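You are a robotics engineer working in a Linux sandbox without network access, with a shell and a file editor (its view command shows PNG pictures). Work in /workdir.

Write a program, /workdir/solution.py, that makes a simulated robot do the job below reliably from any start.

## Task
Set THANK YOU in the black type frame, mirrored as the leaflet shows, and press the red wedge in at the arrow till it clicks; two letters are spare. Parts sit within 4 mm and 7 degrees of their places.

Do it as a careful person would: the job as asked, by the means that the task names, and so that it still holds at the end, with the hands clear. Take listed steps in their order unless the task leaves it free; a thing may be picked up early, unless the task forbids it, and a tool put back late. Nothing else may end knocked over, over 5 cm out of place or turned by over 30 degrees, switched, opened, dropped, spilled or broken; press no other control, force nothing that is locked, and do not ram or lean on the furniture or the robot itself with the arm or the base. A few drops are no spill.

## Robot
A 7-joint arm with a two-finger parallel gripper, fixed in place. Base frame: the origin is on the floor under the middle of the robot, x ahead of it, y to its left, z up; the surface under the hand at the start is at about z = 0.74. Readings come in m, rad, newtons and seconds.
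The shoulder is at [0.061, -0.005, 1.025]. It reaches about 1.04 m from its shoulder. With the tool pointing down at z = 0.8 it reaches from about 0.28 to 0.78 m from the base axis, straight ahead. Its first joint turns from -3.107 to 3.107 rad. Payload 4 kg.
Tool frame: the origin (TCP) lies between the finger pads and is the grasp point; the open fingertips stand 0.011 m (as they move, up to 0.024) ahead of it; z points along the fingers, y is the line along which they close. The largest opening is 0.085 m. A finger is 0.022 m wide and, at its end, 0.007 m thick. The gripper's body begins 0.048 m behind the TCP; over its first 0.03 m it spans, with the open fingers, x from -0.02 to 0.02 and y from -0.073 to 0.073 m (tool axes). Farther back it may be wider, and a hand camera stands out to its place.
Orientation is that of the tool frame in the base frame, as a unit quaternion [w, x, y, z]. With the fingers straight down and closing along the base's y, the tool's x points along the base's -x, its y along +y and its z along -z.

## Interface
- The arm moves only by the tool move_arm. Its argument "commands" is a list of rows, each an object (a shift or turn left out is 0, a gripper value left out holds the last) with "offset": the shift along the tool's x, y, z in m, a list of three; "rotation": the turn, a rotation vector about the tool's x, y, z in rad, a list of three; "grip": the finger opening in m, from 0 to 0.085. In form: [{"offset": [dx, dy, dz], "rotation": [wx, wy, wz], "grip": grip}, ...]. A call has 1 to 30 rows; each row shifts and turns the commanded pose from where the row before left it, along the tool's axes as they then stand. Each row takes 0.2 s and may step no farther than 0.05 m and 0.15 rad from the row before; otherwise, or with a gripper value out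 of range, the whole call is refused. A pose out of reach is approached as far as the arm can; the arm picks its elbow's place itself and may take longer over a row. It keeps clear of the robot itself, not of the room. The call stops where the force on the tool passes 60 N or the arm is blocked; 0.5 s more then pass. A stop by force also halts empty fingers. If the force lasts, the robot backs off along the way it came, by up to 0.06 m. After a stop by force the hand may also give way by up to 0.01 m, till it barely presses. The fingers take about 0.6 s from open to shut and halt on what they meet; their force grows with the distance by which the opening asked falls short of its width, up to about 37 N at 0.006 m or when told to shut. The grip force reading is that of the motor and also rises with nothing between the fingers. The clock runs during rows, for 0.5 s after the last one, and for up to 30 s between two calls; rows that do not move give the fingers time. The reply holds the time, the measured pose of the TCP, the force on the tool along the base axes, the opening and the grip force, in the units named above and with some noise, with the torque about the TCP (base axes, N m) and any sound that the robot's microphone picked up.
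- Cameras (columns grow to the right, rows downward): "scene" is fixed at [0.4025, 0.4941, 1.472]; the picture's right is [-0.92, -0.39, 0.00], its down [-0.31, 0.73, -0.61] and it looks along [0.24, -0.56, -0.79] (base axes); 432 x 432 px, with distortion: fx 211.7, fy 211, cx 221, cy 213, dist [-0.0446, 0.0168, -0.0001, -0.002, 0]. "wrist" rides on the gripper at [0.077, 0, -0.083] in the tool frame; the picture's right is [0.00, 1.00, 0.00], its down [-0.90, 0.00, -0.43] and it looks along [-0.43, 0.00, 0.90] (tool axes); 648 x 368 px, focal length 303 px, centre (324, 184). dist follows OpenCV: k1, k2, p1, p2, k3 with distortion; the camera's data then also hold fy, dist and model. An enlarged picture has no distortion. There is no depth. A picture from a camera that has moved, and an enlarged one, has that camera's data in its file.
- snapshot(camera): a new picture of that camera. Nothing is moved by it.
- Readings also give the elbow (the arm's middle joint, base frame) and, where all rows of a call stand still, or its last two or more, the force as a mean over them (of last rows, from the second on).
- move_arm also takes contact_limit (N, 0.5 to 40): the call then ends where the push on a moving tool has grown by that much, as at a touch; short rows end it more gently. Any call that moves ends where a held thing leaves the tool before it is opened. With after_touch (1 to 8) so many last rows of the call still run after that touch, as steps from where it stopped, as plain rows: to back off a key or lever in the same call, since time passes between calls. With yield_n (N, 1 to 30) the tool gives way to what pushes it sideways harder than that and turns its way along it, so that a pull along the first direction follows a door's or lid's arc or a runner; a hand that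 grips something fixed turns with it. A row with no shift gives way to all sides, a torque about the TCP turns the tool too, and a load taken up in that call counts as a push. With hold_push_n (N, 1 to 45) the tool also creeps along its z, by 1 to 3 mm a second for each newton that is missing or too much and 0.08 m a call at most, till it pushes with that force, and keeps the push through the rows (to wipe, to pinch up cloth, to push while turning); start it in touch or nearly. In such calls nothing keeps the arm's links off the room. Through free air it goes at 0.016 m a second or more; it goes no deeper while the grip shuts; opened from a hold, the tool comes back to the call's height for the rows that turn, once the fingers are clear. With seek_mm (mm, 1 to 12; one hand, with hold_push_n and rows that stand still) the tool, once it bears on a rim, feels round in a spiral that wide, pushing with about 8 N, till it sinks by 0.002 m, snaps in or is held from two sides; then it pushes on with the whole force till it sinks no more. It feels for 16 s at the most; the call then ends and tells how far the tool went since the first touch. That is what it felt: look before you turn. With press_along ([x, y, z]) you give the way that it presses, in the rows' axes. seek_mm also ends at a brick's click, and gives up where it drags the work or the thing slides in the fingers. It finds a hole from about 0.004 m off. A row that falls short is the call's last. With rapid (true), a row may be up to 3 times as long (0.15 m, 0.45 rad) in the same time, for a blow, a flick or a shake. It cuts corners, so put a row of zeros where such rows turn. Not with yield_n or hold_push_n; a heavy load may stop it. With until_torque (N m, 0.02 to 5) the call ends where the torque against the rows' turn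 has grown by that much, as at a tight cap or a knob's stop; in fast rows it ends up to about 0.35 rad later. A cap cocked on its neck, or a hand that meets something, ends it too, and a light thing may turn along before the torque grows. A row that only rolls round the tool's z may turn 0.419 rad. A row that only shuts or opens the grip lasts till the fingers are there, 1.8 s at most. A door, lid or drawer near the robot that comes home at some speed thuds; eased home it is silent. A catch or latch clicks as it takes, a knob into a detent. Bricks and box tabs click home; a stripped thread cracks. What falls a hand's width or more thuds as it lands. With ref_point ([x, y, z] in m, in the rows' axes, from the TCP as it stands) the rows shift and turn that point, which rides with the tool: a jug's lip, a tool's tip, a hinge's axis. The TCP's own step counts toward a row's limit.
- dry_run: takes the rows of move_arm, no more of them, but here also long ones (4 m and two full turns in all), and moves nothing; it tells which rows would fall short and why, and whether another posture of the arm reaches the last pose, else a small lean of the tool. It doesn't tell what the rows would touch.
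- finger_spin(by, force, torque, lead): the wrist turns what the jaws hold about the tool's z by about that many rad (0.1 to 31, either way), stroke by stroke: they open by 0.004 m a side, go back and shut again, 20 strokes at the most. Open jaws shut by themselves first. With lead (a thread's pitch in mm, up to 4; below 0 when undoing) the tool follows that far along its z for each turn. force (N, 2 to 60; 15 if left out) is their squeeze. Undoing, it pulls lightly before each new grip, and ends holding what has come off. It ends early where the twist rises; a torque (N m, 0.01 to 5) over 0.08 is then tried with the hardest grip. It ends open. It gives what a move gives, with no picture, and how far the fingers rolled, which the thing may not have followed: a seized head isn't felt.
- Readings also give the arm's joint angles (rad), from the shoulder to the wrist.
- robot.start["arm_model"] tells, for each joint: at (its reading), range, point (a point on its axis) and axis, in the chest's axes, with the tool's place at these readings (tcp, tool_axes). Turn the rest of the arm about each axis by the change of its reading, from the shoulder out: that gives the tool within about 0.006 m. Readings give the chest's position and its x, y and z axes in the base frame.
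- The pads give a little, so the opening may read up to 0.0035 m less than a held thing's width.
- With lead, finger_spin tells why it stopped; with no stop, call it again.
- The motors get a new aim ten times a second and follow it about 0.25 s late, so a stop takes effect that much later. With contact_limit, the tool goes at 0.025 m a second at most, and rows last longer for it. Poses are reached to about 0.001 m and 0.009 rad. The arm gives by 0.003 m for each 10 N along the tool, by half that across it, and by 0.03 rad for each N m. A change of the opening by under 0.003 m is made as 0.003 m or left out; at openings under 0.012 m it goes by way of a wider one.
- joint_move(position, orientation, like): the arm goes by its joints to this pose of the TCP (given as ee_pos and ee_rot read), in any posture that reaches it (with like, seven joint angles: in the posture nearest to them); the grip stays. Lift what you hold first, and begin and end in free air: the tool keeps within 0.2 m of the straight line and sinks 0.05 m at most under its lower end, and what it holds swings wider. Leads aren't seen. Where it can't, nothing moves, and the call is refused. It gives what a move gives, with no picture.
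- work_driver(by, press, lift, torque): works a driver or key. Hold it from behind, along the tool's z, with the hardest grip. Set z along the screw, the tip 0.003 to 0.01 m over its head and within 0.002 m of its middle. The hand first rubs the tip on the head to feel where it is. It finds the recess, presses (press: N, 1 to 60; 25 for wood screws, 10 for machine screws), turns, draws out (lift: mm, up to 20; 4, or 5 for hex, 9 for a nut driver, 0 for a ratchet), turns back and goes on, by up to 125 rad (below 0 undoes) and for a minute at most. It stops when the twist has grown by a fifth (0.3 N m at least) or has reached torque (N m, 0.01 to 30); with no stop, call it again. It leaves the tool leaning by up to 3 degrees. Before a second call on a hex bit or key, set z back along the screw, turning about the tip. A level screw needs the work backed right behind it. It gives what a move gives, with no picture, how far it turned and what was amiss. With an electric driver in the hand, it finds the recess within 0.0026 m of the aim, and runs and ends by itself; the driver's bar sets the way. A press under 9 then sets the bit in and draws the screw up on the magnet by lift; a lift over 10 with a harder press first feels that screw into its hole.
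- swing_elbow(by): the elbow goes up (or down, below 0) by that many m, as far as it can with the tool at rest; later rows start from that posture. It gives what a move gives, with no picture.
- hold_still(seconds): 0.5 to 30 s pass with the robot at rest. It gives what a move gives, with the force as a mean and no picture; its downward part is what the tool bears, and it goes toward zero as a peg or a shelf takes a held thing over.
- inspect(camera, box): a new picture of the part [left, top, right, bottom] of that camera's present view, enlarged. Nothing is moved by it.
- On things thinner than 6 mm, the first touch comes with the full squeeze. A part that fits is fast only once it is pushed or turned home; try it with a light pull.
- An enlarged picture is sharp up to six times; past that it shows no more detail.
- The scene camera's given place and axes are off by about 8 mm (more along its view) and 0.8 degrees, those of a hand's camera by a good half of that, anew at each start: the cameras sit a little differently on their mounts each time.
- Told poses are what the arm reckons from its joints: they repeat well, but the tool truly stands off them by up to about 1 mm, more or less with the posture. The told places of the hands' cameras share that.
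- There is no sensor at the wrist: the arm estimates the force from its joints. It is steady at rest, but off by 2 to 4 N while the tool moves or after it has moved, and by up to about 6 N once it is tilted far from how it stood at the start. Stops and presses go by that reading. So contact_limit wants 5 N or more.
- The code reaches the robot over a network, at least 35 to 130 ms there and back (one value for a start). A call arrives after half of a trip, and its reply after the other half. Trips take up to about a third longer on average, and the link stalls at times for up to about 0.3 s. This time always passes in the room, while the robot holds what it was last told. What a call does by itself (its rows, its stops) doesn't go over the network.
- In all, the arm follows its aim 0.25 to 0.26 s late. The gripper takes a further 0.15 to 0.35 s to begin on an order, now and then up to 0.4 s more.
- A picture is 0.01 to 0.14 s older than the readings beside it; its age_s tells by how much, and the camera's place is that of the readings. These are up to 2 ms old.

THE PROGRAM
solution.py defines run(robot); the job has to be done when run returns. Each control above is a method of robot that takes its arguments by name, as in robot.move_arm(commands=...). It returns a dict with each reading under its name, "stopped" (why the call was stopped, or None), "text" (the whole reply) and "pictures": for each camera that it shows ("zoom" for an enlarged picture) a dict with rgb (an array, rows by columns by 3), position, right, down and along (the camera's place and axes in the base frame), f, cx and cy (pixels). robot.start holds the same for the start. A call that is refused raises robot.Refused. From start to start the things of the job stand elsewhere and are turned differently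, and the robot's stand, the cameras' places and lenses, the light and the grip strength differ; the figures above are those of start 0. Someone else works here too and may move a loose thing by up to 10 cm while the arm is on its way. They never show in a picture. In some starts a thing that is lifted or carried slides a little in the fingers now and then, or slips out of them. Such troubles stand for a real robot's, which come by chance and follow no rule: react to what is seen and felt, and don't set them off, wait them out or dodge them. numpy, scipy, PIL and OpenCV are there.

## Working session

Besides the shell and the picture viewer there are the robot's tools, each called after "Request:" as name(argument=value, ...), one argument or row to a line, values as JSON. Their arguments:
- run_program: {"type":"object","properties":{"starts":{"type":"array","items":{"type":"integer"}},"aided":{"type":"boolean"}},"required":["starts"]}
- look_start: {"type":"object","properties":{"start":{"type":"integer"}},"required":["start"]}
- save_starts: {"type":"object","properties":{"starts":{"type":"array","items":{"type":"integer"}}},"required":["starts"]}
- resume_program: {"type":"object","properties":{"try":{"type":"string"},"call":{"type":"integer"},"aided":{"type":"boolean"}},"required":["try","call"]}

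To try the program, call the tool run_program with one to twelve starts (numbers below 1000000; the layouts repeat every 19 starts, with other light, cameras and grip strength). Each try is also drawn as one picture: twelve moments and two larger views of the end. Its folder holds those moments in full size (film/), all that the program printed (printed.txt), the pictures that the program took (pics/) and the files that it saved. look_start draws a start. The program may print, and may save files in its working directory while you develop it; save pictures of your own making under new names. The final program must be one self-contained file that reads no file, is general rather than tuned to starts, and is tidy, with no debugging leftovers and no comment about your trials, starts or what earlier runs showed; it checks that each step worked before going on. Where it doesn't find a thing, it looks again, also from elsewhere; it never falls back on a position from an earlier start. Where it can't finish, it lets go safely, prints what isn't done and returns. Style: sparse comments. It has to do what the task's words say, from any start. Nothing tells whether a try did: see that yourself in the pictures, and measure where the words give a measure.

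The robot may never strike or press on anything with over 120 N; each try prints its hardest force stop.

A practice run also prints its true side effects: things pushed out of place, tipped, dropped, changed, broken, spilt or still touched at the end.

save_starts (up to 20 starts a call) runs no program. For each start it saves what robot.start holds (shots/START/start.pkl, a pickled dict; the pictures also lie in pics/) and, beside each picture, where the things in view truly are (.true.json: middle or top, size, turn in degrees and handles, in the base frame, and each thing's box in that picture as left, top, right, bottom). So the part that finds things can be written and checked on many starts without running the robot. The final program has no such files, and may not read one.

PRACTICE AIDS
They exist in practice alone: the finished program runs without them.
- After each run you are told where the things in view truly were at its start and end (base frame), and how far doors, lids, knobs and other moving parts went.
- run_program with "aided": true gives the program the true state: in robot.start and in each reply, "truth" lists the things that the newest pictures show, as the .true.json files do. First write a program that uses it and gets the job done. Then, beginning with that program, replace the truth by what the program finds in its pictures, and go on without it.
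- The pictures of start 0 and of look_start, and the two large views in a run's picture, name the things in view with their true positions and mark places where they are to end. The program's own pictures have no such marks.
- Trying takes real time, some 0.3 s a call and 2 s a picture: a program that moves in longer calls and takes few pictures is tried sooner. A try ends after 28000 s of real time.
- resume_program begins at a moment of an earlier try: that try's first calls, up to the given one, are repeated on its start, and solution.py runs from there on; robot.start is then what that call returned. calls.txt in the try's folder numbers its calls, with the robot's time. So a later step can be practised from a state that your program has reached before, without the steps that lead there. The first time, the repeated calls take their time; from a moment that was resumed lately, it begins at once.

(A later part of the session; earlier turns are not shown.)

Request:
run_program(
  starts=[4,16,21,24,26,27,28,31],
  aided=true,
)

```text
start 4: the program ran to its end; ended at 1235 s after 667 calls; force stops 0; side effects: none; picture: runs/022_start4/film.png
truly, at the start (base frame, m): letter t type block middle [0.668, -0.202, 0.762], turned 106.0 degrees; letter h type block middle [0.733, 0.009, 0.762], turned -26.0 degrees; letter a type block middle [0.646, -0.367, 0.762], turned -50.0 degrees; letter n type block middle [0.736, 0.357, 0.762], turned 32.0 degrees; letter k type block middle [0.679, 0.121, 0.762], turned 178.0 degrees; heart type block middle [0.752, -0.096, 0.762], turned 21.0 degrees; letter y type block middle [0.647, 0.183, 0.762], turned -116.0 degrees; letter o type block middle [0.594, -0.332, 0.762], turned 27.0 degrees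; letter u type block middle [0.642, 0.287, 0.762], turned 152.0 degrees; heart type block middle [0.757, 0.197, 0.762], turned -60.0 degrees; spacing bar middle [0.497, 0.206, 0.758], turned -159.0 degrees; spacing bar middle [0.408, 0.08, 0.748], turned -92.0 degrees; red locking wedge middle [0.536, -0.128, 0.757], turned 130.0 degrees; black type frame middle [0.615, 0.015, 0.758], turned -90.0 degrees; green project board middle [0.615, 0.015, 0.745], turned -90.0 degrees; letter v type block middle [0.68, -0.13, 0.762], turned -85.0 degrees
truly, at the end (base frame, m): letter t type block middle [0.653, -0.032, 0.767], turned -90.0 degrees; letter h type block middle [0.653, -0.008, 0.767], turned -90.0 degrees; letter a type block middle [0.653, 0.016, 0.767], turned -90.0 degrees; letter n type block middle [0.652, 0.04, 0.767], turned -90.0 degrees; letter k type block middle [0.652, 0.064, 0.767], turned -90.0 degrees; heart type block middle [0.608, 0.064, 0.767], turned -90.0 degrees; letter y type block middle [0.609, -0.008, 0.767], turned -90.0 degrees; letter o type block middle [0.609, 0.016, 0.767], turned 90.0 degrees; letter u type block middle [0.608, 0.04, 0.767], turned -90.0 degrees; heart type block middle [0.609, -0.032, 0.767], turned -90.0 degrees; spacing bar middle [0.631, 0.015, 0.763], turned -90.0 degrees; spacing bar middle [0.586, 0.015, 0.763], turned -90.0 degrees; red locking wedge middle [0.571, 0.015, 0.766], turned 90.0 degrees; black type frame middle [0.616, 0.015, 0.758], turned -90.0 degrees; green project board middle [0.615, 0.015, 0.745], turned -90.0 degrees; letter v type block middle [0.68, -0.13, 0.762], turned -85.0 degrees
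THANK YOU is set and the wedge has clicked in.

start 16: the program ran to its end; ended at 1403 s after 789 calls; force stops 0; side effects: none; picture: runs/022_start16/film.png
truly, at the start (base frame, m): letter t type block middle [0.677, -0.014, 0.762], turned -2.0 degrees; letter h type block middle [0.749, -0.002, 0.762], turned -58.0 degrees; letter a type block middle [0.753, -0.433, 0.762], turned -129.0 degrees; letter n type block middle [0.733, 0.104, 0.762], turned 4.0 degrees; letter k type block middle [0.728, -0.285, 0.762], turned 164.0 degrees; heart type block middle [0.664, -0.347, 0.762], turned 172.0 degrees; letter y type block middle [0.731, -0.108, 0.762], turned 140.0 degrees; letter o type block middle [0.708, -0.494, 0.762], turned -92.0 degrees; letter u type block middle [0.587, 0.241, 0.762], turned 72.0 degrees; heart type block middle [0.747, 0.052, 0.762], turned 164.0 degrees; spacing bar middle [0.476, 0.111, 0.758], turned 148.0 degrees; spacing bar middle [0.5, -0.265, 0.758], turned 158.0 degrees; red locking wedge middle [0.465, -0.034, 0.757], turned 155.0 degrees; black type frame middle [0.615, -0.135, 0.758], turned -90.0 degrees; green project board middle [0.615, -0.135, 0.745], turned -90.0 degrees; letter v type block middle [0.68, -0.28, 0.762], turned -85.0 degrees
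truly, at the end (base frame, m): letter t type block middle [0.653, -0.182, 0.767], turned -90.0 degrees; letter h type block middle [0.653, -0.157, 0.767], turned -90.0 degrees; letter a type block middle [0.653, -0.133, 0.767], turned -90.0 degrees; letter n type block middle [0.653, -0.109, 0.767], turned 90.0 degrees; letter k type block middle [0.653, -0.085, 0.767], turned -90.0 degrees; heart type block middle [0.608, -0.182, 0.767], turned -90.0 degrees; letter y type block middle [0.609, -0.157, 0.767], turned -90.0 degrees; letter o type block middle [0.609, -0.133, 0.767], turned 90.0 degrees; letter u type block middle [0.609, -0.109, 0.767], turned -90.0 degrees; heart type block middle [0.609, -0.085, 0.767], turned -90.0 degrees; spacing bar middle [0.631, -0.134, 0.763], turned 90.0 degrees; spacing bar middle [0.587, -0.133, 0.763], turned 90.0 degrees; red locking wedge middle [0.571, -0.133, 0.766], turned -90.0 degrees; black type frame middle [0.616, -0.134, 0.758], turned -90.0 degrees; green project board middle [0.615, -0.135, 0.745], turned -90.0 degrees; letter v type block middle [0.68, -0.28, 0.762], turned -85.0 degrees
THANK YOU is set and the wedge has clicked in.

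start 21: the program ran to its end; ended at 1652 s after 869 calls; force stops 0; side effects: none; picture: runs/022_start21/film.png
truly, at the start (base frame, m): letter t type block middle [0.717, -0.177, 0.762], turned -97.0 degrees; letter h type block middle [0.744, 0.028, 0.762], turned -77.0 degrees; letter a type block middle [0.682, -0.459, 0.762], turned 33.0 degrees; letter n type block middle [0.605, 0.245, 0.762], turned 14.0 degrees; letter k type block middle [0.65, -0.024, 0.762], turned 137.0 degrees; heart type block middle [0.756, -0.331, 0.762], turned -77.0 degrees; letter y type block middle [0.605, 0.08, 0.762], turned -88.0 degrees; letter o type block middle [0.766, -0.441, 0.762], turned -74.0 degrees; letter u type block middle [0.624, 0.196, 0.762], turned -75.0 degrees; heart type block middle [0.729, -0.021, 0.762], turned 158.0 degrees; spacing bar middle [0.497, 0.003, 0.758], turned -108.0 degrees; spacing bar middle [0.559, -0.507, 0.758], turned 77.0 degrees; red locking wedge middle [0.502, -0.208, 0.757], turned -106.0 degrees
truly, at the end (base frame, m): letter t type block middle [0.652, -0.182, 0.767], turned -90.0 degrees; letter h type block middle [0.652, -0.158, 0.767], turned -90.0 degrees; letter a type block middle [0.652, -0.134, 0.767], turned -90.0 degrees; letter n type block middle [0.652, -0.11, 0.767], turned 90.0 degrees; letter k type block middle [0.652, -0.086, 0.767], turned -90.0 degrees; heart type block middle [0.608, -0.183, 0.767], turned -90.0 degrees; letter y type block middle [0.608, -0.158, 0.767], turned -90.0 degrees; letter o type block middle [0.608, -0.134, 0.767], turned -90.0 degrees; letter u type block middle [0.608, -0.11, 0.767], turned -90.0 degrees; heart type block middle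 [0.608, -0.086, 0.767], turned -90.0 degrees; spacing bar middle [0.63, -0.134, 0.763], turned -90.0 degrees; spacing bar middle [0.586, -0.135, 0.763], turned 90.0 degrees; red locking wedge middle [0.571, -0.135, 0.766], turned -90.0 degrees; black type frame middle [0.615, -0.135, 0.758], turned -90.0 degrees; green project board middle [0.615, -0.135, 0.745], turned -90.0 degrees; letter v type block middle [0.68, -0.28, 0.762], turned -85.0 degrees
THANK YOU is set and the wedge has clicked in.

start 24: the program ran to its end; ended at 1409 s after 872 calls; force stops 0; side effects: none; picture: runs/022_start24/film.png
truly, at the start (base frame, m): letter t type block middle [0.737, -0.368, 0.762], turned 177.0 degrees; letter h type block middle [0.758, -0.107, 0.762], turned 159.0 degrees; letter a type block middle [0.613, -0.541, 0.762], turned -40.0 degrees; letter n type block middle [0.617, 0.127, 0.762], turned 136.0 degrees; letter k type block middle [0.738, 0.024, 0.762], turned 52.0 degrees; heart type block middle [0.694, -0.071, 0.762], turned -11.0 degrees; letter y type block middle [0.585, 0.017, 0.762], turned 54.0 degrees; letter o type block middle [0.708, -0.513, 0.762], turned 60.0 degrees; letter u type block middle [0.73, 0.078, 0.762], turned 131.0 degrees; heart type block middle [0.741, -0.033, 0.762], turned 58.0 degrees; spacing bar middle [0.436, -0.075, 0.755], turned -127.0 degrees; spacing bar middle [0.434, -0.295, 0.754], turned 60.0 degrees; red locking wedge middle [0.543, -0.043, 0.757], turned 16.0 degrees; pack of backing boards middle [0.55, 0.505, 0.749], turned -2.0 degrees
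truly, at the end (base frame, m): letter t type block middle [0.654, -0.222, 0.767], turned -88.0 degrees; letter h type block middle [0.653, -0.197, 0.767], turned 92.0 degrees; letter a type block middle [0.652, -0.173, 0.767], turned -88.0 degrees; letter n type block middle [0.651, -0.149, 0.767], turned 92.0 degrees; letter k type block middle [0.65, -0.125, 0.767], turned -88.0 degrees; heart type block middle [0.606, -0.126, 0.767], turned -88.0 degrees; letter y type block middle [0.609, -0.198, 0.767], turned -88.0 degrees; letter o type block middle [0.608, -0.174, 0.767], turned -88.0 degrees; letter u type block middle [0.607, -0.15, 0.767], turned -88.0 degrees; heart type block middle [0.61, -0.223, 0.767], turned -88.0 degrees; spacing bar middle [0.586, -0.176, 0.763], turned -88.0 degrees; spacing bar middle [0.63, -0.174, 0.763], turned 92.0 degrees; red locking wedge middle [0.571, -0.177, 0.766], turned -88.0 degrees; black type frame middle [0.615, -0.175, 0.758], turned -88.0 degrees; green project board middle [0.615, -0.185, 0.745], turned -90.0 degrees; letter v type block middle [0.68, -0.33, 0.762], turned -85.0 degrees
THANK YOU is set and the wedge has clicked in.

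start 26: the program ran to its end; ended at 806 s after 486 calls; force stops 0; side effects: none; picture: runs/022_start26/film.png
truly, at the start (base frame, m): letter t type block middle [0.576, -0.348, 0.762], turned 130.0 degrees; letter h type block middle [0.735, -0.043, 0.762], turned 138.0 degrees; letter a type block middle [0.76, -0.458, 0.762], turned 171.0 degrees; letter n type block middle [0.609, 0.162, 0.762], turned 99.0 degrees; letter k type block middle [0.647, -0.033, 0.762], turned 177.0 degrees; heart type block middle [0.717, -0.279, 0.762], turned 146.0 degrees; letter y type block middle [0.597, -0.054, 0.762], turned -179.0 degrees; letter o type block middle [0.663, -0.47, 0.762], turned 173.0 degrees; letter u type block middle [0.651, 0.07, 0.762], turned 48.0 degrees; heart type block middle [0.753, -0.192, 0.762], turned 24.0 degrees; spacing bar middle [0.425, -0.085, 0.754], turned -41.0 degrees; spacing bar middle [0.491, -0.433, 0.758], turned -136.0 degrees; red locking wedge middle [0.434, -0.308, 0.747], turned -76.0 degrees
truly, at the end (base frame, m): letter t type block middle [0.652, -0.232, 0.767], turned -90.0 degrees; letter h type block middle [0.652, -0.208, 0.767], turned 90.0 degrees; letter a type block middle [0.652, -0.184, 0.767], turned -90.0 degrees; letter n type block middle [0.652, -0.16, 0.767], turned 90.0 degrees; letter k type block middle [0.652, -0.136, 0.767], turned -90.0 degrees; heart type block middle [0.608, -0.136, 0.767], turned -90.0 degrees; letter y type block middle [0.608, -0.208, 0.767], turned -90.0 degrees; letter o type block middle [0.608, -0.184, 0.767], turned 90.0 degrees; letter u type block middle [0.608, -0.16, 0.767], turned -90.0 degrees; heart type block middle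 [0.578, -0.14, 0.774], turned -90.0 degrees; spacing bar middle [0.425, -0.085, 0.754], turned -41.0 degrees; spacing bar middle [0.63, -0.184, 0.763], turned -90.0 degrees; red locking wedge middle [0.434, -0.308, 0.747], turned -76.0 degrees; black type frame middle [0.615, -0.185, 0.758], turned -90.0 degrees; green project board middle [0.615, -0.185, 0.745], turned -90.0 degrees; letter v type block middle [0.68, -0.33, 0.762], turned -85.0 degrees
Stopping: no more headway
Not set: heart, bar, wedge
The wedge has not clicked in.

start 27: the program ran to its end; ended at 1419 s after 780 calls; force stops 0; side effects: none; picture: runs/022_start27/film.png
truly, at the start (base frame, m): letter t type block middle [0.765, 0.059, 0.762], turned 175.0 degrees; letter h type block middle [0.747, 0.105, 0.762], turned 90.0 degrees; letter a type block middle [0.68, -0.341, 0.762], turned 143.0 degrees; letter n type block middle [0.633, 0.284, 0.762], turned 107.0 degrees; letter k type block middle [0.65, 0.179, 0.762], turned -69.0 degrees; heart type block middle [0.739, -0.018, 0.762], turned -58.0 degrees; letter y type block middle [0.726, 0.185, 0.762], turned 164.0 degrees; letter o type block middle [0.568, -0.355, 0.762], turned -86.0 degrees; letter u type block middle [0.697, 0.315, 0.762], turned -135.0 degrees; heart type block middle [0.753, -0.192, 0.762], turned 161.0 degrees; spacing bar middle [0.488, -0.109, 0.758], turned -90.0 degrees; spacing bar middle [0.456, -0.305, 0.758], turned 163.0 degrees; red locking wedge middle [0.432, -0.034, 0.752], turned -164.0 degrees; black type frame middle [0.615, -0.035, 0.758], turned -90.0 degrees; green project board middle [0.615, -0.035, 0.745], turned -90.0 degrees; letter v type block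 middle [0.68, -0.18, 0.762], turned -85.0 degrees
truly, at the end (base frame, m): letter t type block middle [0.652, -0.082, 0.767], turned -90.0 degrees; letter h type block middle [0.652, -0.058, 0.767], turned 90.0 degrees; letter a type block middle [0.652, -0.034, 0.767], turned -90.0 degrees; letter n type block middle [0.652, -0.01, 0.767], turned 90.0 degrees; letter k type block middle [0.652, 0.014, 0.767], turned -90.0 degrees; heart type block middle [0.608, 0.014, 0.767], turned -90.0 degrees; letter y type block middle [0.608, -0.058, 0.767], turned -90.0 degrees; letter o type block middle [0.608, -0.034, 0.767], turned -90.0 degrees; letter u type block middle [0.608, -0.01, 0.767], turned -90.0 degrees; heart type block middle [0.608, -0.083, 0.767], turned -90.0 degrees; spacing bar middle [0.63, -0.034, 0.763], turned -90.0 degrees; spacing bar middle [0.586, -0.034, 0.763], turned -90.0 degrees; red locking wedge middle [0.571, -0.035, 0.766], turned -89.0 degrees; black type frame middle [0.615, -0.035, 0.758], turned -90.0 degrees; green project board middle [0.615, -0.035, 0.745], turned -90.0 degrees; letter v type block middle [0.68, -0.18, 0.762], turned -85.0 degrees
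THANK YOU is set and the wedge has clicked in.

start 28: the program ran to its end; ended at 1143 s after 669 calls; force stops 0; side effects: none; picture: runs/022_start28/film.png
truly, at the start (base frame, m): letter t type block middle [0.744, -0.217, 0.762], turned 73.0 degrees; letter h type block middle [0.625, 0.038, 0.762], turned 33.0 degrees; letter a type block middle [0.688, -0.314, 0.762], turned -151.0 degrees; letter n type block middle [0.684, 0.293, 0.762], turned -59.0 degrees; letter k type block middle [0.76, -0.007, 0.762], turned 76.0 degrees; heart type block middle [0.763, -0.307, 0.762], turned 173.0 degrees; letter y type block middle [0.745, 0.108, 0.762], turned -105.0 degrees; letter o type block middle [0.747, -0.372, 0.762], turned 91.0 degrees; letter u type block middle [0.745, 0.239, 0.762], turned 71.0 degrees; heart type block middle [0.743, -0.086, 0.762], turned 82.0 degrees; spacing bar middle [0.554, 0.146, 0.758], turned -78.0 degrees; spacing bar middle [0.428, -0.115, 0.754], turned 52.0 degrees; red locking wedge middle [0.506, -0.157, 0.757], turned -64.0 degrees; black type frame middle [0.615, -0.085, 0.758], turned -90.0 degrees; green project board middle [0.615, -0.085, 0.745], turned -90.0 degrees; letter v type block middle [0.68, -0.23, 0.762], turned -85.0 degrees
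truly, at the end (base frame, m): letter t type block middle [0.652, -0.132, 0.767], turned -90.0 degrees; letter h type block middle [0.652, -0.108, 0.767], turned 90.0 degrees; letter a type block middle [0.652, -0.084, 0.767], turned -90.0 degrees; letter n type block middle [0.652, -0.06, 0.767], turned -90.0 degrees; letter k type block middle [0.652, -0.036, 0.767], turned -90.0 degrees; heart type block middle [0.608, -0.132, 0.767], turned -90.0 degrees; letter y type block middle [0.608, -0.108, 0.767], turned -90.0 degrees; letter o type block middle [0.608, -0.084, 0.767], turned 90.0 degrees; letter u type block middle [0.608, -0.06, 0.767], turned -90.0 degrees; heart type block middle [0.608, -0.036, 0.767], turned -90.0 degrees; spacing bar middle [0.63, -0.084, 0.763], turned -90.0 degrees; spacing bar middle [0.586, -0.084, 0.763], turned 90.0 degrees; red locking wedge middle [0.571, -0.085, 0.766], turned 90.0 degrees; black type frame middle [0.615, -0.085, 0.758], turned -90.0 degrees; green project board middle [0.615, -0.085, 0.745], turned -90.0 degrees; letter v type block middle [0.68, -0.23, 0.762], turned -85.0 degrees
THANK YOU is set and the wedge has clicked in.

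start 31: the program ran to its end; ended at 1082 s after 636 calls; force stops 0; side effects: none; picture: runs/022_start31/film.png
truly, at the start (base frame, m): letter t type block middle [0.63, -0.159, 0.762], turned -25.0 degrees; letter h type block middle [0.729, 0.062, 0.762], turned -177.0 degrees; letter a type block middle [0.751, -0.267, 0.762], turned -165.0 degrees; letter n type block middle [0.744, 0.285, 0.762], turned -67.0 degrees; letter k type block middle [0.731, -0.2, 0.762], turned -30.0 degrees; heart type block middle [0.721, -0.053, 0.762], turned -71.0 degrees; letter y type block middle [0.713, 0.11, 0.762], turned -79.0 degrees; letter o type block middle [0.761, -0.34, 0.762], turned -81.0 degrees; letter u type block middle [0.603, 0.312, 0.762], turned 68.0 degrees; heart type block middle [0.66, 0.1, 0.762], turned -93.0 degrees; spacing bar middle [0.436, 0.2, 0.754], turned 64.0 degrees; spacing bar middle [0.45, -0.131, 0.757], turned -148.0 degrees; red locking wedge middle [0.501, 0.013, 0.757], turned -11.0 degrees
truly, at the end (base frame, m): letter t type block middle [0.652, -0.082, 0.767], turned -90.0 degrees; letter h type block middle [0.652, -0.058, 0.767], turned -90.0 degrees; letter a type block middle [0.652, -0.034, 0.767], turned -90.0 degrees; letter n type block middle [0.652, -0.01, 0.767], turned -90.0 degrees; letter k type block middle [0.652, 0.014, 0.767], turned -90.0 degrees; heart type block middle [0.6, -0.019, 0.77], turned -90.0 degrees; letter y type block middle [0.713, 0.11, 0.762], turned -79.0 degrees; letter o type block middle [0.761, -0.34, 0.762], turned -81.0 degrees; letter u type block middle [0.539, -0.153, 0.762], turned 59.0 degrees; heart type block middle [0.607, 0.005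, 0.767], turned -93.0 degrees; spacing bar middle [0.63, -0.034, 0.763], turned 90.0 degrees; spacing bar middle [0.45, -0.13, 0.757], turned -148.0 degrees; red locking wedge middle [0.501, 0.013, 0.757], turned -11.0 degrees; black type frame middle [0.615, -0.035, 0.758], turned -90.0 degrees; green project board middle [0.615, -0.035, 0.745], turned -90.0 degrees; letter v type block middle [0.68, -0.18, 0.762], turned -85.0 degrees
Stopping: no more headway
Not set: heart, U, O, Y, heart, bar, wedge
The wedge has not clicked in.
```

```bash
cd /workdir; wc -l src/*.py; cat dev/sum.sh; cat dev/build.sh; ls runs | tail -20
```

```text
  201 src/a_geometry.py
  130 src/b_arm.py
  197 src/c_edges.py
  197 src/d_recognise.py
  376 src/e_bench.py
  231 src/f_handling.py
  271 src/g_job.py
 1603 total
#!/bin/bash
# usage: sum.sh runprefix  -> troubles per run
for d in /workdir/runs/$1_*; do echo "== $(basename $d) $(grep -o 'feel_height [0-9.]*' $d/log.txt | head -1) calls $(wc -l < $d/calls.txt)"; grep "DROP\|shove\|EXC\|PRINT [^T]\|unwound\|survey\|CHANGED\|track_frame\|thud\|short by" $d/log.txt | grep -v "^\[[0-9]\{1,2\}\] survey" | cut -c1-${2:-130} | head -${3:-14}; done
#!/bin/bash
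# usage: build.sh [extra dev file]
cd /workdir; cat src/*.py > dev/core.py
if [ -n "$1" ]; then cat dev/core.py "$@" > solution.py; else cp dev/core.py solution.py; fi
python3 -c "import ast;ast.parse(open('/workdir/solution.py').read())"
016_start1
016_start10
016_start14
016_start16
016_start3
016_start4
017_start16
018_start16
019_start16
020_start16
021_start11
021_start3
022_start16
022_start21
022_start24
022_start26
022_start27
022_start28
022_start31
022_start4
```

```bash
cd /workdir; cat src/a_geometry.py src/b_arm.py src/c_edges.py
```

```text
"""Sets THANK YOU in the type frame as the leaflet shows it and locks it with the wedge.

Poses are 4x4 matrices in the base frame. Seen from the arrow's side, the frame's x points to
the right and its y away from the arrow; a part in its place has the same axes.
"""
import contextlib
import itertools
import re
from collections import namedtuple

import cv2
import numpy as np
from scipy.ndimage import gaussian_filter1d
from scipy.spatial.transform import Rotation

MM = 0.001
EX, EY, EZ = np.eye(3)

TABLE_Z = 0.74
MAT = np.array([400, 160, 5]) * MM          # half sizes
INNER = np.array([61, 52]) * MM
OUTER = np.array([76.8, 67.9]) * MM
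ARROW = [(0, -53), (9, -66.3), (-9, -66.3)]
WALL, PLATE, RELIEF = 11 * MM, 5 * MM, 3 * MM
BLOCK = np.array([12, 15, 10]) * MM
BAR = np.array([60, 7, 8]) * MM
WEDGE = np.array([28, 7, 11]) * MM
LEAFLET, LEAN = 0.21, 0.5                    # half its width, and how far it leans back

ROWS = (("K", "N", "A", "H", "T"), ("heart", "U", "O", "Y", "heart"))
SPARE = ("E", "V")
SAME_UPSIDE_DOWN = ("H", "N", "O", "bar", "wedge")


def arc(radius, y, start, stop):
    return [(radius * np.cos(a), y + radius * np.sin(a)) for a in np.radians(np.linspace(start, stop, 9))]


def mirrored(half):
    return half + [(-x, y) for x, y in half[::-1] if x]


# Outlines of the raised faces in mm: clockwise round the ink, anticlockwise round a hole.
GLYPHS = {
    "T": [mirrored([(8, 11), (8, 7), (2, 7), (2, -11)])],
    "H": [mirrored([(4, 2), (4, 11), (8, 11), (8, -11), (4, -11), (4, -2)])],
    "A": [mirrored([(2.4, 11), (9.1, -11), (5, -11), (3.6, -6.6)]), [(0, 5), (-2.3, -2.4), (2.3, -2.4)]],
    "N": [[(-8, 11), (-4, 11), (-4, -3.2), (3.9, 11), (8, 11), (8, -11), (4, -11), (4, 3.2), (-3.9, -11),
           (-8, -11)]],
    "K": [[(-8.5, 11), (-3.7, 11), (4, 1.6), (4, 11), (8, 11), (8, -11), (4, -11), (4, -4.6), (1.7, -2.2),
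           (-4.4, -11), (-8.9, -11), (-1.4, 1.2)]],
    "Y": [mirrored([(0, 3), (4.6, 11), (9, 11), (2, -2), (2, -11)])],
    "O": [arc(8, 3, 180, 0) + arc(8, -3, 0, -180), arc(4, 3, 0, 180) + arc(4, -3, 180, 360)],
    "U": [[(8, 11)] + arc(8, -3, 0, -180) + [(-8, 11), (-4, 11)] + arc(4, -3, 180, 360) + [(4, 11)]],
    "heart": [mirrored([(0, 5), (1.5, 7.2), (3.5, 8.4), (5.5, 8.5), (7.5, 7.6), (9.1, 5.6), (9.5, 3.6),
                        (8.7, 1), (7.3, -0.8), (2, -5.6), (0, -8.2)])],
    "E": [[(-7, 11), (7.4, 11), (7.4, -11), (-7, -11), (-7, -7), (3.4, -7), (3.4, -2), (-5, -2), (-5, 2),
           (3.4, 2), (3.4, 7), (-7, 7)]],
    "V": [mirrored([(0, -5.2), (5, 11), (9, 11), (2.4, -11)])],
}


class Trouble(Exception):
    """A step did not work out and may be tried again."""


class GivingUp(Exception):
    """The job cannot be finished."""


# ---------------------------------------------------------------- geometry

def pose(R=np.eye(3), p=(0, 0, 0)):
    T = np.eye(4)
    T[:3, :3], T[:3, 3] = R, p
    return T


def turn(v):
    return Rotation.from_rotvec(v).as_matrix()


def rotvec(R):
    return Rotation.from_matrix(R[:3, :3]).as_rotvec()


def inv(T):
    return pose(T[:3, :3].T, -T[:3, :3].T @ T[:3, 3])


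def carry(T, points):
    return np.asarray(points) @ T[:3, :3].T + T[:3, 3]


def shifted(T, by):
    return pose(T[:3, :3], T[:3, 3] + by)


def unit(v):
    return v / np.maximum(np.linalg.norm(v, axis=-1, keepdims=True), 1e-12)


def wrap(angle):
    return (angle + np.pi) % (2 * np.pi) - np.pi


def heading(v):
    return np.arctan2(v[1], v[0])


def apart(A, B):
    """Distance and angle between two poses."""
    return np.linalg.norm(A[:3, 3] - B[:3, 3]), np.linalg.norm(rotvec(A[:3, :3].T @ B[:3, :3]))


Box = namedtuple("Box", "T half")
CORNERS = np.array(list(itertools.product((-1, 1), repeat=3)))


def box(T, x, y, z):
    lo, hi = np.sort([x, y, z]).T
    return Box(T @ pose(p=(lo + hi) / 2), (hi - lo) / 2)


def corners(b):
    return carry(b.T, CORNERS * b.half)


def clearance(first, second):
    """Least separation between two sets of boxes; below zero where they overlap."""
    if not first or not second:
        return np.inf
    A, a = (np.array(v)[:, None] for v in zip(*first))
    B, b = (np.array(v)[None] for v in zip(*second))
    U, V = np.broadcast_arrays(A[..., :3, :3].swapaxes(-1, -2), B[..., :3, :3].swapaxes(-1, -2))
    crossed = np.cross(U[:, :, :, None], V[:, :, None]).reshape(*U.shape[:2], 9, 3)
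    axes = unit(np.concatenate([U, V, crossed], 2))

    def spread(W, half):
        return (abs(axes @ W.swapaxes(-1, -2)) * half[:, :, None]).sum(-1)

    between = abs((axes * (B - A)[:, :, None, :3, 3]).sum(-1))
    gaps = np.where(abs(axes).sum(-1) > 0.5, between - spread(U, a) - spread(V, b), -np.inf)
    return gaps.max(-1).min()


def hidden(eye, points, boxes):
    """Which points lie behind one of the boxes, seen from eye."""
    out = np.zeros(len(points), bool)
    for T, half in boxes:
        start = (eye - T[:3, 3]) @ T[:3, :3]
        ray = (points - eye) @ T[:3, :3] + 1e-12
        t0, t1 = (-half - start) / ray, (half - start) / ray
        enter, leave = np.minimum(t0, t1).max(1), np.maximum(t0, t1).min(1)
        out |= (enter < leave) & (enter < 0.992) & (leave > 0)
    return out


def half_size(kind):
    return {"bar": BAR, "wedge": WEDGE}.get(kind, BLOCK)


def solid(kind, T):
    x, y, z = half_size(kind)
    boxes = [box(T, (-x, x), (-y, y), (-z, z))]
    if kind not in ("bar", "wedge"):
        boxes.append(box(T, (-9 * MM, 9 * MM), (-11 * MM, 11 * MM), (z, z + RELIEF)))
    return boxes


def frame_solid(T):
    (a, b), (A, B) = INNER, OUTER
    return ([box(T, (-A, A), (-B, B), (-PLATE, 0))]
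            + [box(T, (s * a, s * A), (-B, B), (0, WALL)) for s in (-1, 1)]
            + [box(T, (-A, A), (s * b, s * B), (0, WALL)) for s in (-1, 1)])


def leaflet_solid(foot, half_width):
    return box(foot @ pose(turn((0.05 - LEAN) * EX)), (-half_width, half_width), (-2 * MM, 0.2), (0, 0.32))


def tip_length(gap):
    """How far the fingertips stand ahead of the TCP."""
    return np.sqrt(0.0571 ** 2 - (gap / 2 - 0.005) ** 2) - 0.0326


def finger_solid(T, gap):
    tip, g = tip_length(gap), gap / 2
    steps = ((0.011, 0.0075, 0, 0.0055), (0.011, 0.0135, 0.0055, 0.039), (0.018, 0.034, 0.039, 0.085))
    return [box(T, (-w, w), (s * g, s * (g + thick)), (tip - far, tip - near))
            for w, thick, near, far in steps for s in (-1, 1)]


def hand_solid(T, gap):
    """Fingers, linkage, wrist, camera, its bracket and the box opposite it."""
    return finger_solid(T, gap) + [box(T, *np.array(b) * MM) for b in (
        ((-20, 20), (-73, 73), (-100, -48)), ((-42, 42), (-46, 46), (-310, -80)),
        ((62, 102), (-16, 16), (-118, -74)), ((30, 85), (-46, 46), (-160, -125)),
        ((-60, -30), (-20, 20), (-135, -95)))]


# ---------------------------------------------------------------- arm

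DOWN = np.diag([1.0, -1.0, -1.0])


def hand(yaw, tilt=0.0, roll=0.0):
    """Tool axes with the camera towards yaw; a positive tilt raises the camera's side."""
    return Rotation.from_euler("ZYX", [yaw, -tilt, roll]).as_matrix() @ DOWN


def hand_angles(T):
    """Yaw, tilt and roll, with the yaw counted so that the last joint never has to wrap."""
    yaw, pitch, roll = Rotation.from_matrix(T[:3, :3] @ DOWN).as_euler("ZYX")
    bearing = heading(T[:3, 3])
    return np.array([bearing + wrap(yaw - bearing), -pitch, roll])


class Arm:
    def __init__(self, robot):
        self.robot = robot
        model = robot.start["arm_model"]
        joints = np.array(model["point"] + [model["tcp"]])[[1, 3, 5, 7]]
        self.shoulder = joints[0] + robot.start["chest position"]
        self.lengths = np.linalg.norm(np.diff(joints, axis=0), axis=1)
        self.clicked = False
        self.note(robot.start)
        self.aim = self.at

    def note(self, reply):
        w, x, y, z = reply["ee_rot"]
        self.at = pose(Rotation.from_quat([x, y, z, w]).as_matrix(), reply["ee_pos"])
        self.gap = reply["finger_gap"]
        self.reply = reply
        self.clicked |= re.search(r"heard:.*(snap|click)", reply["text"]) is not None

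    def posture(self, T):
        """Stretch, the three wrist angles and the elbow's place, with the elbow up."""
        upper, fore, tool = self.lengths
        reach = T[:3, 3] - tool * T[:3, 2] - self.shoulder
        d = np.linalg.norm(reach)
        side = unit(np.cross(EZ, reach))
        lift = np.arccos(np.clip((upper ** 2 + d ** 2 - fore ** 2) / (2 * upper * d), -1, 1))
        elbow = turn(-lift * side) @ reach * upper / d
        forearm = unit(reach - elbow)
        hinge = unit(np.cross(forearm, T[:3, 2]))
        twist = np.arctan2(hinge @ np.cross(forearm, side), hinge @ side)
        spin = np.arctan2(hinge @ T[:3, 0], -hinge @ T[:3, 1])
        return d / (upper + fore), twist, np.arccos(forearm @ T[:3, 2]), spin, self.shoulder + elbow

    def strain(self, T):
        """Near 0 for an easy pose, 1 at the edge of what the arm does well."""
        stretch, twist, bend, spin, elbow = self.posture(T)
        forward = (elbow - self.shoulder)[:2] @ unit(T[:2, 3])
        return max(0, (stretch - 0.9) / 0.088, (0.5 - stretch) / 0.12, (abs(twist) - 1.2) / 0.6,
                   (bend - 1.6) / 0.35, (0.5 - bend) / 0.25, (abs(spin) - 2.2) / 0.7, (0.16 - forward) / 0.11,
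                   (abs(hand_angles(T)[0] - heading(T[:3, 3])) - 2.3) / 0.6)

    def path(self, start, goal, step=0.04):
        a, b = hand_angles(start), hand_angles(goal)
        if start is self.aim:
            spin = self.reply["joint angles"][6]
            if abs(spin) > 2 and (a[0] - heading(start[:3, 3])) * spin < -4:
                a[0] += 2 * np.pi * np.sign(spin)
        shift = goal[:3, 3] - start[:3, 3]
        n = int(max(np.linalg.norm(shift) / step, abs(b - a).sum() / 0.14)) + 1
        return [pose(hand(*(a + (b - a) * t)), start[:3, 3] + shift * t) for t in np.arange(1, n + 1) / n]

    def move(self, *goals, step=0.04, grip=None, pause=0, **options):
        """Goes straight through the goals and tells whether nothing stopped the arm."""
        poses = [self.aim]
        for goal in goals:
            poses += self.path(poses[-1], goal, step)
        poses += poses[-1:] * pause
        rows = [{"offset": S[:3, 3].tolist(), "rotation": rotvec(S).tolist()}
                for S in (inv(A) @ B for A, B in zip(poses, poses[1:]))]
        if grip is not None:
            rows[0]["grip"] = float(np.clip(grip, 0, 0.085))
        for i in range(0, len(rows), 30):
            self.note(self.robot.move_arm(commands=rows[i:i + 30], **options))
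            if self.reply["stopped"]:
                self.aim = self.at
                return False
        self.aim = poses[-1]
        return True

    def go(self, *goals, **options):
        if not self.move(*goals, **options):
            raise Trouble(self.reply["stopped"].split(";")[0])

    def grip(self, gap):
        self.move(grip=gap, pause=5)

    def settle(self, goal, step=0.02):
        """In free air: goes to the goal and takes out what the arm falls short by."""
        self.go(goal, step=step)
        for _ in range(2):
            off, angle = apart(self.at, goal)
            if off < 0.7 * MM and angle < 0.008:
                break
            self.aim = self.at
            self.go(goal)
        if apart(self.at, goal)[0] > 3 * MM:
            raise Trouble("the arm falls short")

    def flipped(self):
        """Whether the shoulder has gone over backwards, which soon leads to the first joint's limit."""
        return abs(self.reply["joint angles"][0] - heading(self.at[:3, 3])) > 2.2 or self.reply["joint angles"][1] < 0

    def unwind(self):
        """Goes high up, from where the joints can safely return to their usual posture."""
        bearing = heading(self.at[:3, 3])
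        high, *lower = (pose(hand(bearing), self.shoulder + turn(bearing * EZ) @ (ahead, 0, up))
                        for ahead, up in ((0.34, 0.08), (0.45, 0), (0.5, -0.05)))
        self.go(shifted(self.aim, 0.1 * EZ), high)
        for T in lower:
            x, y, z, w = Rotation.from_matrix(T[:3, :3]).as_quat()
            stretch, twist, bend, spin, _ = self.posture(T)
            like = [bearing, 0.4, 0, 2 * np.arccos(stretch), -twist, bend, spin]
            with contextlib.suppress(self.robot.Refused):
                self.note(self.robot.joint_move(position=T[:3, 3].tolist(), orientation=[w, x, y, z], like=like))
                self.aim = self.at
                if not self.flipped():
                    return

    def raise_elbow(self):
        low = self.posture(self.at)[4][2] - self.reply["elbow"][2]
        if low > 0.015:
            self.note(self.robot.swing_elbow(by=float(low)))


# ---------------------------------------------------------------- pictures and edge fitting

LENS = pose(np.array([[0, -0.903, -0.43], [1, 0, 0], [0, -0.43, 0.903]]) / [1, 1.0002, 1.0002],
            (0.077, 0, -0.083))
OPPONENT = np.array([[1, -1, 0], [0, -0.7, 0.7], [0.17, 0.17, 0.16]]).T


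class View:
    def __init__(self, picture, tool, lens, gap, balance):
        self.f, self.centre = picture["f"], np.array([picture["cx"], picture["cy"]])
        self.rgb = picture["rgb"].astype(np.float32)
        if "dist" in picture:
            K = np.array([[self.f, 0, self.centre[0]], [0, self.f, self.centre[1]], [0, 0, 1]])
            self.rgb = cv2.undistort(self.rgb, K, np.array(picture["dist"], float))
        self.size = np.array(self.rgb.shape[1::-1])
        self.tool, self.camera, self.balance = tool, tool @ lens, balance
        self.fingers = hand_solid(tool, gap)[:7]

    @property
    def eye(self):
        return self.camera[:3, 3]

    def project(self, points):
        local = carry(inv(self.camera), points)
        return local[..., :2] / np.maximum(local[..., 2:], 1e-6) * self.f + self.centre

    def sees(self, points, blockers=()):
        pixels = self.project(points)
        seen = ((pixels > 2) & (pixels < self.size - 3)).all(-1)
        seen[seen] = ~hidden(self.eye, points[seen], self.fingers + list(blockers))
        return seen

    def colours(self, points):
        pixels = self.project(points).astype(np.float32)
        if not pixels.size:
            return np.zeros(points.shape)
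        return cv2.remap(self.rgb, pixels.reshape(len(pixels), -1, 2), None, cv2.INTER_LINEAR,
                         borderMode=cv2.BORDER_REPLICATE).reshape(points.shape)

    def tones(self, points):
        """Redness (0 for bare wood), blueness and brightness at these points."""
        r, g, b = np.moveaxis(np.log(self.colours(points) * self.balance + 4), -1, 0)
        return r - g + 0.55 * (b - g), b - g, (r + g + b) / 3

    def covers(self, grid, blockers=()):
        coarse = grid[::3, ::3]
        seen = self.sees(coarse.reshape(-1, 3), blockers).reshape(coarse.shape[:2])
        return seen.repeat(3, 0).repeat(3, 1)[:grid.shape[0], :grid.shape[1]]

    def lift(self, point, z):
        """The point at height z on the line of sight through point."""
        return self.eye + (point - self.eye) * (z - self.eye[2]) / (point[2] - self.eye[2])


def plane(T, half, scale=MM):
    """A grid of points on the plane z = 0 of T, columns along its x and rows along its y."""
    x, y = np.meshgrid(*(np.arange(-round(h / scale), round(h / scale) + 1) * scale for h in half))
    return carry(T, np.stack([x, y, 0 * x], -1))


# Points on a model's edges; each shows where both of its normals face the camera.
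Edges = namedtuple("Edges", "point tangent first second weight")


def edges(lines, spacing=2 * MM):
    rows = []
    for a, b, first, second, weight in lines:
        n = max(1, round(np.linalg.norm(b - a) / spacing))
        rows += [(a + (b - a) * t, unit(b - a), first, second, weight) for t in (np.arange(n) + 0.5) / n]
    return Edges(*map(np.array, zip(*rows)))


def sides(outline):
    """Sides of a clockwise outline in mm, with their outward normals."""
    points = np.c_[outline, np.zeros(len(outline))] * MM
    return [(a, b, unit(np.cross(EZ, b - a))) for a, b in zip(points, np.roll(points, -1, 0))]


def prism_lines(kind):
    x, y, z = half_size(kind) / MM
    profile = [(y, z), (y, -3), (5, -z)] if kind == "wedge" else [(y, z), (y, -z)]
    faces = [[np.roll(v, 1) for v in side] for side in sides(mirrored(profile))]
    end = x * MM * EX
    creases = [(a + s * end, b + s * end, n, s * EX) for a, b, n in faces for s in (-1, 1)]
    creases += [(a - end, a + end, n, before[2]) for (a, _, n), before in zip(faces, np.roll(faces, 1, 0))]
    lines = [(a, b, s * n, -s * m, 1.0) for a, b, n, m in creases for s in (-1, 1)]
    return lines + [(a, b, n, m, 0.5) for a, b, n, m in creases if n @ m < 0.5]


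def relief_lines(outline, base, height):
    """A raised outline ends at its foot where its side shows, else at its top."""
    return [(a + z * EZ, b + z * EZ, EZ, s * n, 1.0)
            for a, b, n in sides(outline) for s, z in ((1, base), (-1, base + height))]


def frame_lines(whole):
    x, y = INNER / MM
    lines = relief_lines([(x, y), (-x, y), (-x, -y), (x, -y)], 0, WALL)
    if whole:
        x, y = OUTER / MM
        lines += [(a + unit(b - a) * 0.015 + WALL * EZ, b - unit(b - a) * 0.015 + WALL * EZ, EZ, -n - EZ / 4, 1.0)
                  for a, b, n in sides([(x, y), (x, -y), (-x, -y), (-x, y)])]
        lines += relief_lines(ARROW, WALL, 0)
    return lines


MODELS = {kind: edges(prism_lines(kind)) for kind in ("block", "bar", "wedge")}
MODELS.update({kind: edges(prism_lines(kind) + [line for outline in outlines
                                                for line in relief_lines(outline, BLOCK[2], RELIEF)])
               for kind, outlines in GLYPHS.items()})
MODELS.update(floor=edges(frame_lines(False), 4 * MM), frame=edges(frame_lines(True), 4 * MM))

Match = namedtuple("Match", "point normal miss strength weight")


def match_edges(view, kind, T, reach, blockers=()):
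    """For each visible model point, the best colour step within reach across its edge."""
    model, R = MODELS[kind], T[:3, :3]
    points = carry(T, model.point)
    back = unit(view.eye - points) @ R
    facing = np.minimum((model.first * back).sum(1), (model.second * back).sum(1))
    use = (facing > np.where(model.weight < 1, 0.15, 0)) & view.sees(points, blockers)
    points, tangent = points[use], model.tangent[use] @ R.T
    normal = unit(np.cross(tangent, points - view.eye))
    across = np.linspace(-1, 1, 41) * reach
    probes = (points[:, None, None] + across[:, None, None] * normal[:, None, None]
              + np.array([[-0.6], [0], [0.6]]) * MM * tangent[:, None, None])
    profile = view.colours(probes).mean(2)
    profile = profile @ OPPONENT / (profile.mean((1, 2))[:, None, None] + 25)
    pixel = np.linalg.norm(T[:3, 3] - view.eye) / view.f
    blur = max(1.5, 0.8 * pixel / (reach / 20))
    slope = np.linalg.norm(gaussian_filter1d(profile, blur, 1, order=1, mode="nearest"), axis=2) * blur * 2.5
    peak = (slope[:, 1:-1] >= slope[:, :-2]) & (slope[:, 1:-1] > slope[:, 2:])
    i = (peak * slope[:, 1:-1] * np.exp(-(across[1:-1] / reach) ** 2)).argmax(1) + 1
    a, b, c = (slope[np.arange(len(i)), i + k] for k in (-1, 0, 1))
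    miss = across[i] + reach / 20 * np.clip(0.5 * (a - c) / (a - 2 * b + c - 1e-9), -0.5, 0.5)
    return Match(points, normal, miss, np.clip(b * peak.any(1) / 0.1, 0, 1), model.weight[use])


def robust_step(J, miss, weight, scale, stiffness, pull):
    """Least squares step with outliers played down, held back by a prior."""
    step = np.zeros(J.shape[1])
    for _ in range(4):
        w = weight / (1 + ((miss - J @ step) / scale) ** 2) / scale ** 2
        step = np.linalg.solve(J.T * w @ J + stiffness, J.T * w @ miss + stiffness @ pull)
    return step


def jacobian(match, pivot):
    return np.c_[match.normal, np.cross(match.point - pivot, match.normal)]


def nudged(T, step):
    return pose(turn(step[3:]) @ T[:3, :3], T[:3, 3] + step[:3])


FREE = (0.01, 0.01, 0.01, 0.2, 0.2, 0.3)
LEVEL = (0.01, 0.01, 0.002, 1e-4, 1e-4, 0.3)
FLAT = (0.01, 0.01, 1e-5, 1e-4, 1e-4, 0.3)
UNROLLED = (0.01, 0.01, 0.01, 1e-4, 0.2, 0.3)
PINCHED = (0.01, 3e-4, 0.01, 5e-4, 0.3, 5e-4)


def fit(views, kind, T, blockers=(), reaches=(4, 3, 2, 1.2, 1), give=FREE, axes=np.eye(3)):
    """Refines a pose on the edges; also gives the share of the visible edges that were found."""
    start, axes = T, np.kron(np.eye(2), axes)
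    stiffness = axes / np.square(give) @ axes.T
    for reach in np.array(reaches) * MM:
        found = Match(*map(np.concatenate, zip(*(match_edges(v, kind, T, reach, blockers) for v in views))))
        if len(found.miss) < 12:
            return start, 0.0
        J, weight = jacobian(found, T[:3, 3]), found.weight * found.strength ** 2
        pull = np.r_[start[:3, 3] - T[:3, 3], rotvec(start[:3, :3] @ T[:3, :3].T)]
        step = robust_step(J, found.miss, weight, reach / 4, stiffness, pull)
        T = nudged(T, step)
    close = np.exp(-((found.miss - J @ step) / (0.4 * MM)) ** 2)
    return T, np.average(close * found.strength, weights=found.weight)


def calibrate(views, frame):
    """The camera's true place on the hand and the frame's pose, from views of its floor at a known height."""
    lens = LENS
    stiffness = np.diag(np.array([0.05, 0.05, 1e-6, 1e-5, 1e-5, 0.5] + [0.02] * 6) ** -2.0)
    for reach in np.array([14, 10, 7, 5, 3, 2, 1.5, 1.5]) * MM:
        rows = []
        for view in views:
            view.camera = view.tool @ lens
            found = match_edges(view, "floor", frame, reach)
            into_tool = np.kron(np.eye(2), view.tool[:3, :3])
            rows.append((np.c_[jacobian(found, frame[:3, 3]), -jacobian(found, view.eye) @ into_tool],
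                         found.miss, found.strength))
        J, miss, weight = map(np.concatenate, zip(*rows))
        step = robust_step(J, miss, weight, reach / 4, stiffness, np.zeros(12))
        frame, lens = nudged(frame, step[:6]), nudged(lens, step[6:])
    return lens, frame, np.median(abs(miss - J @ step))
```

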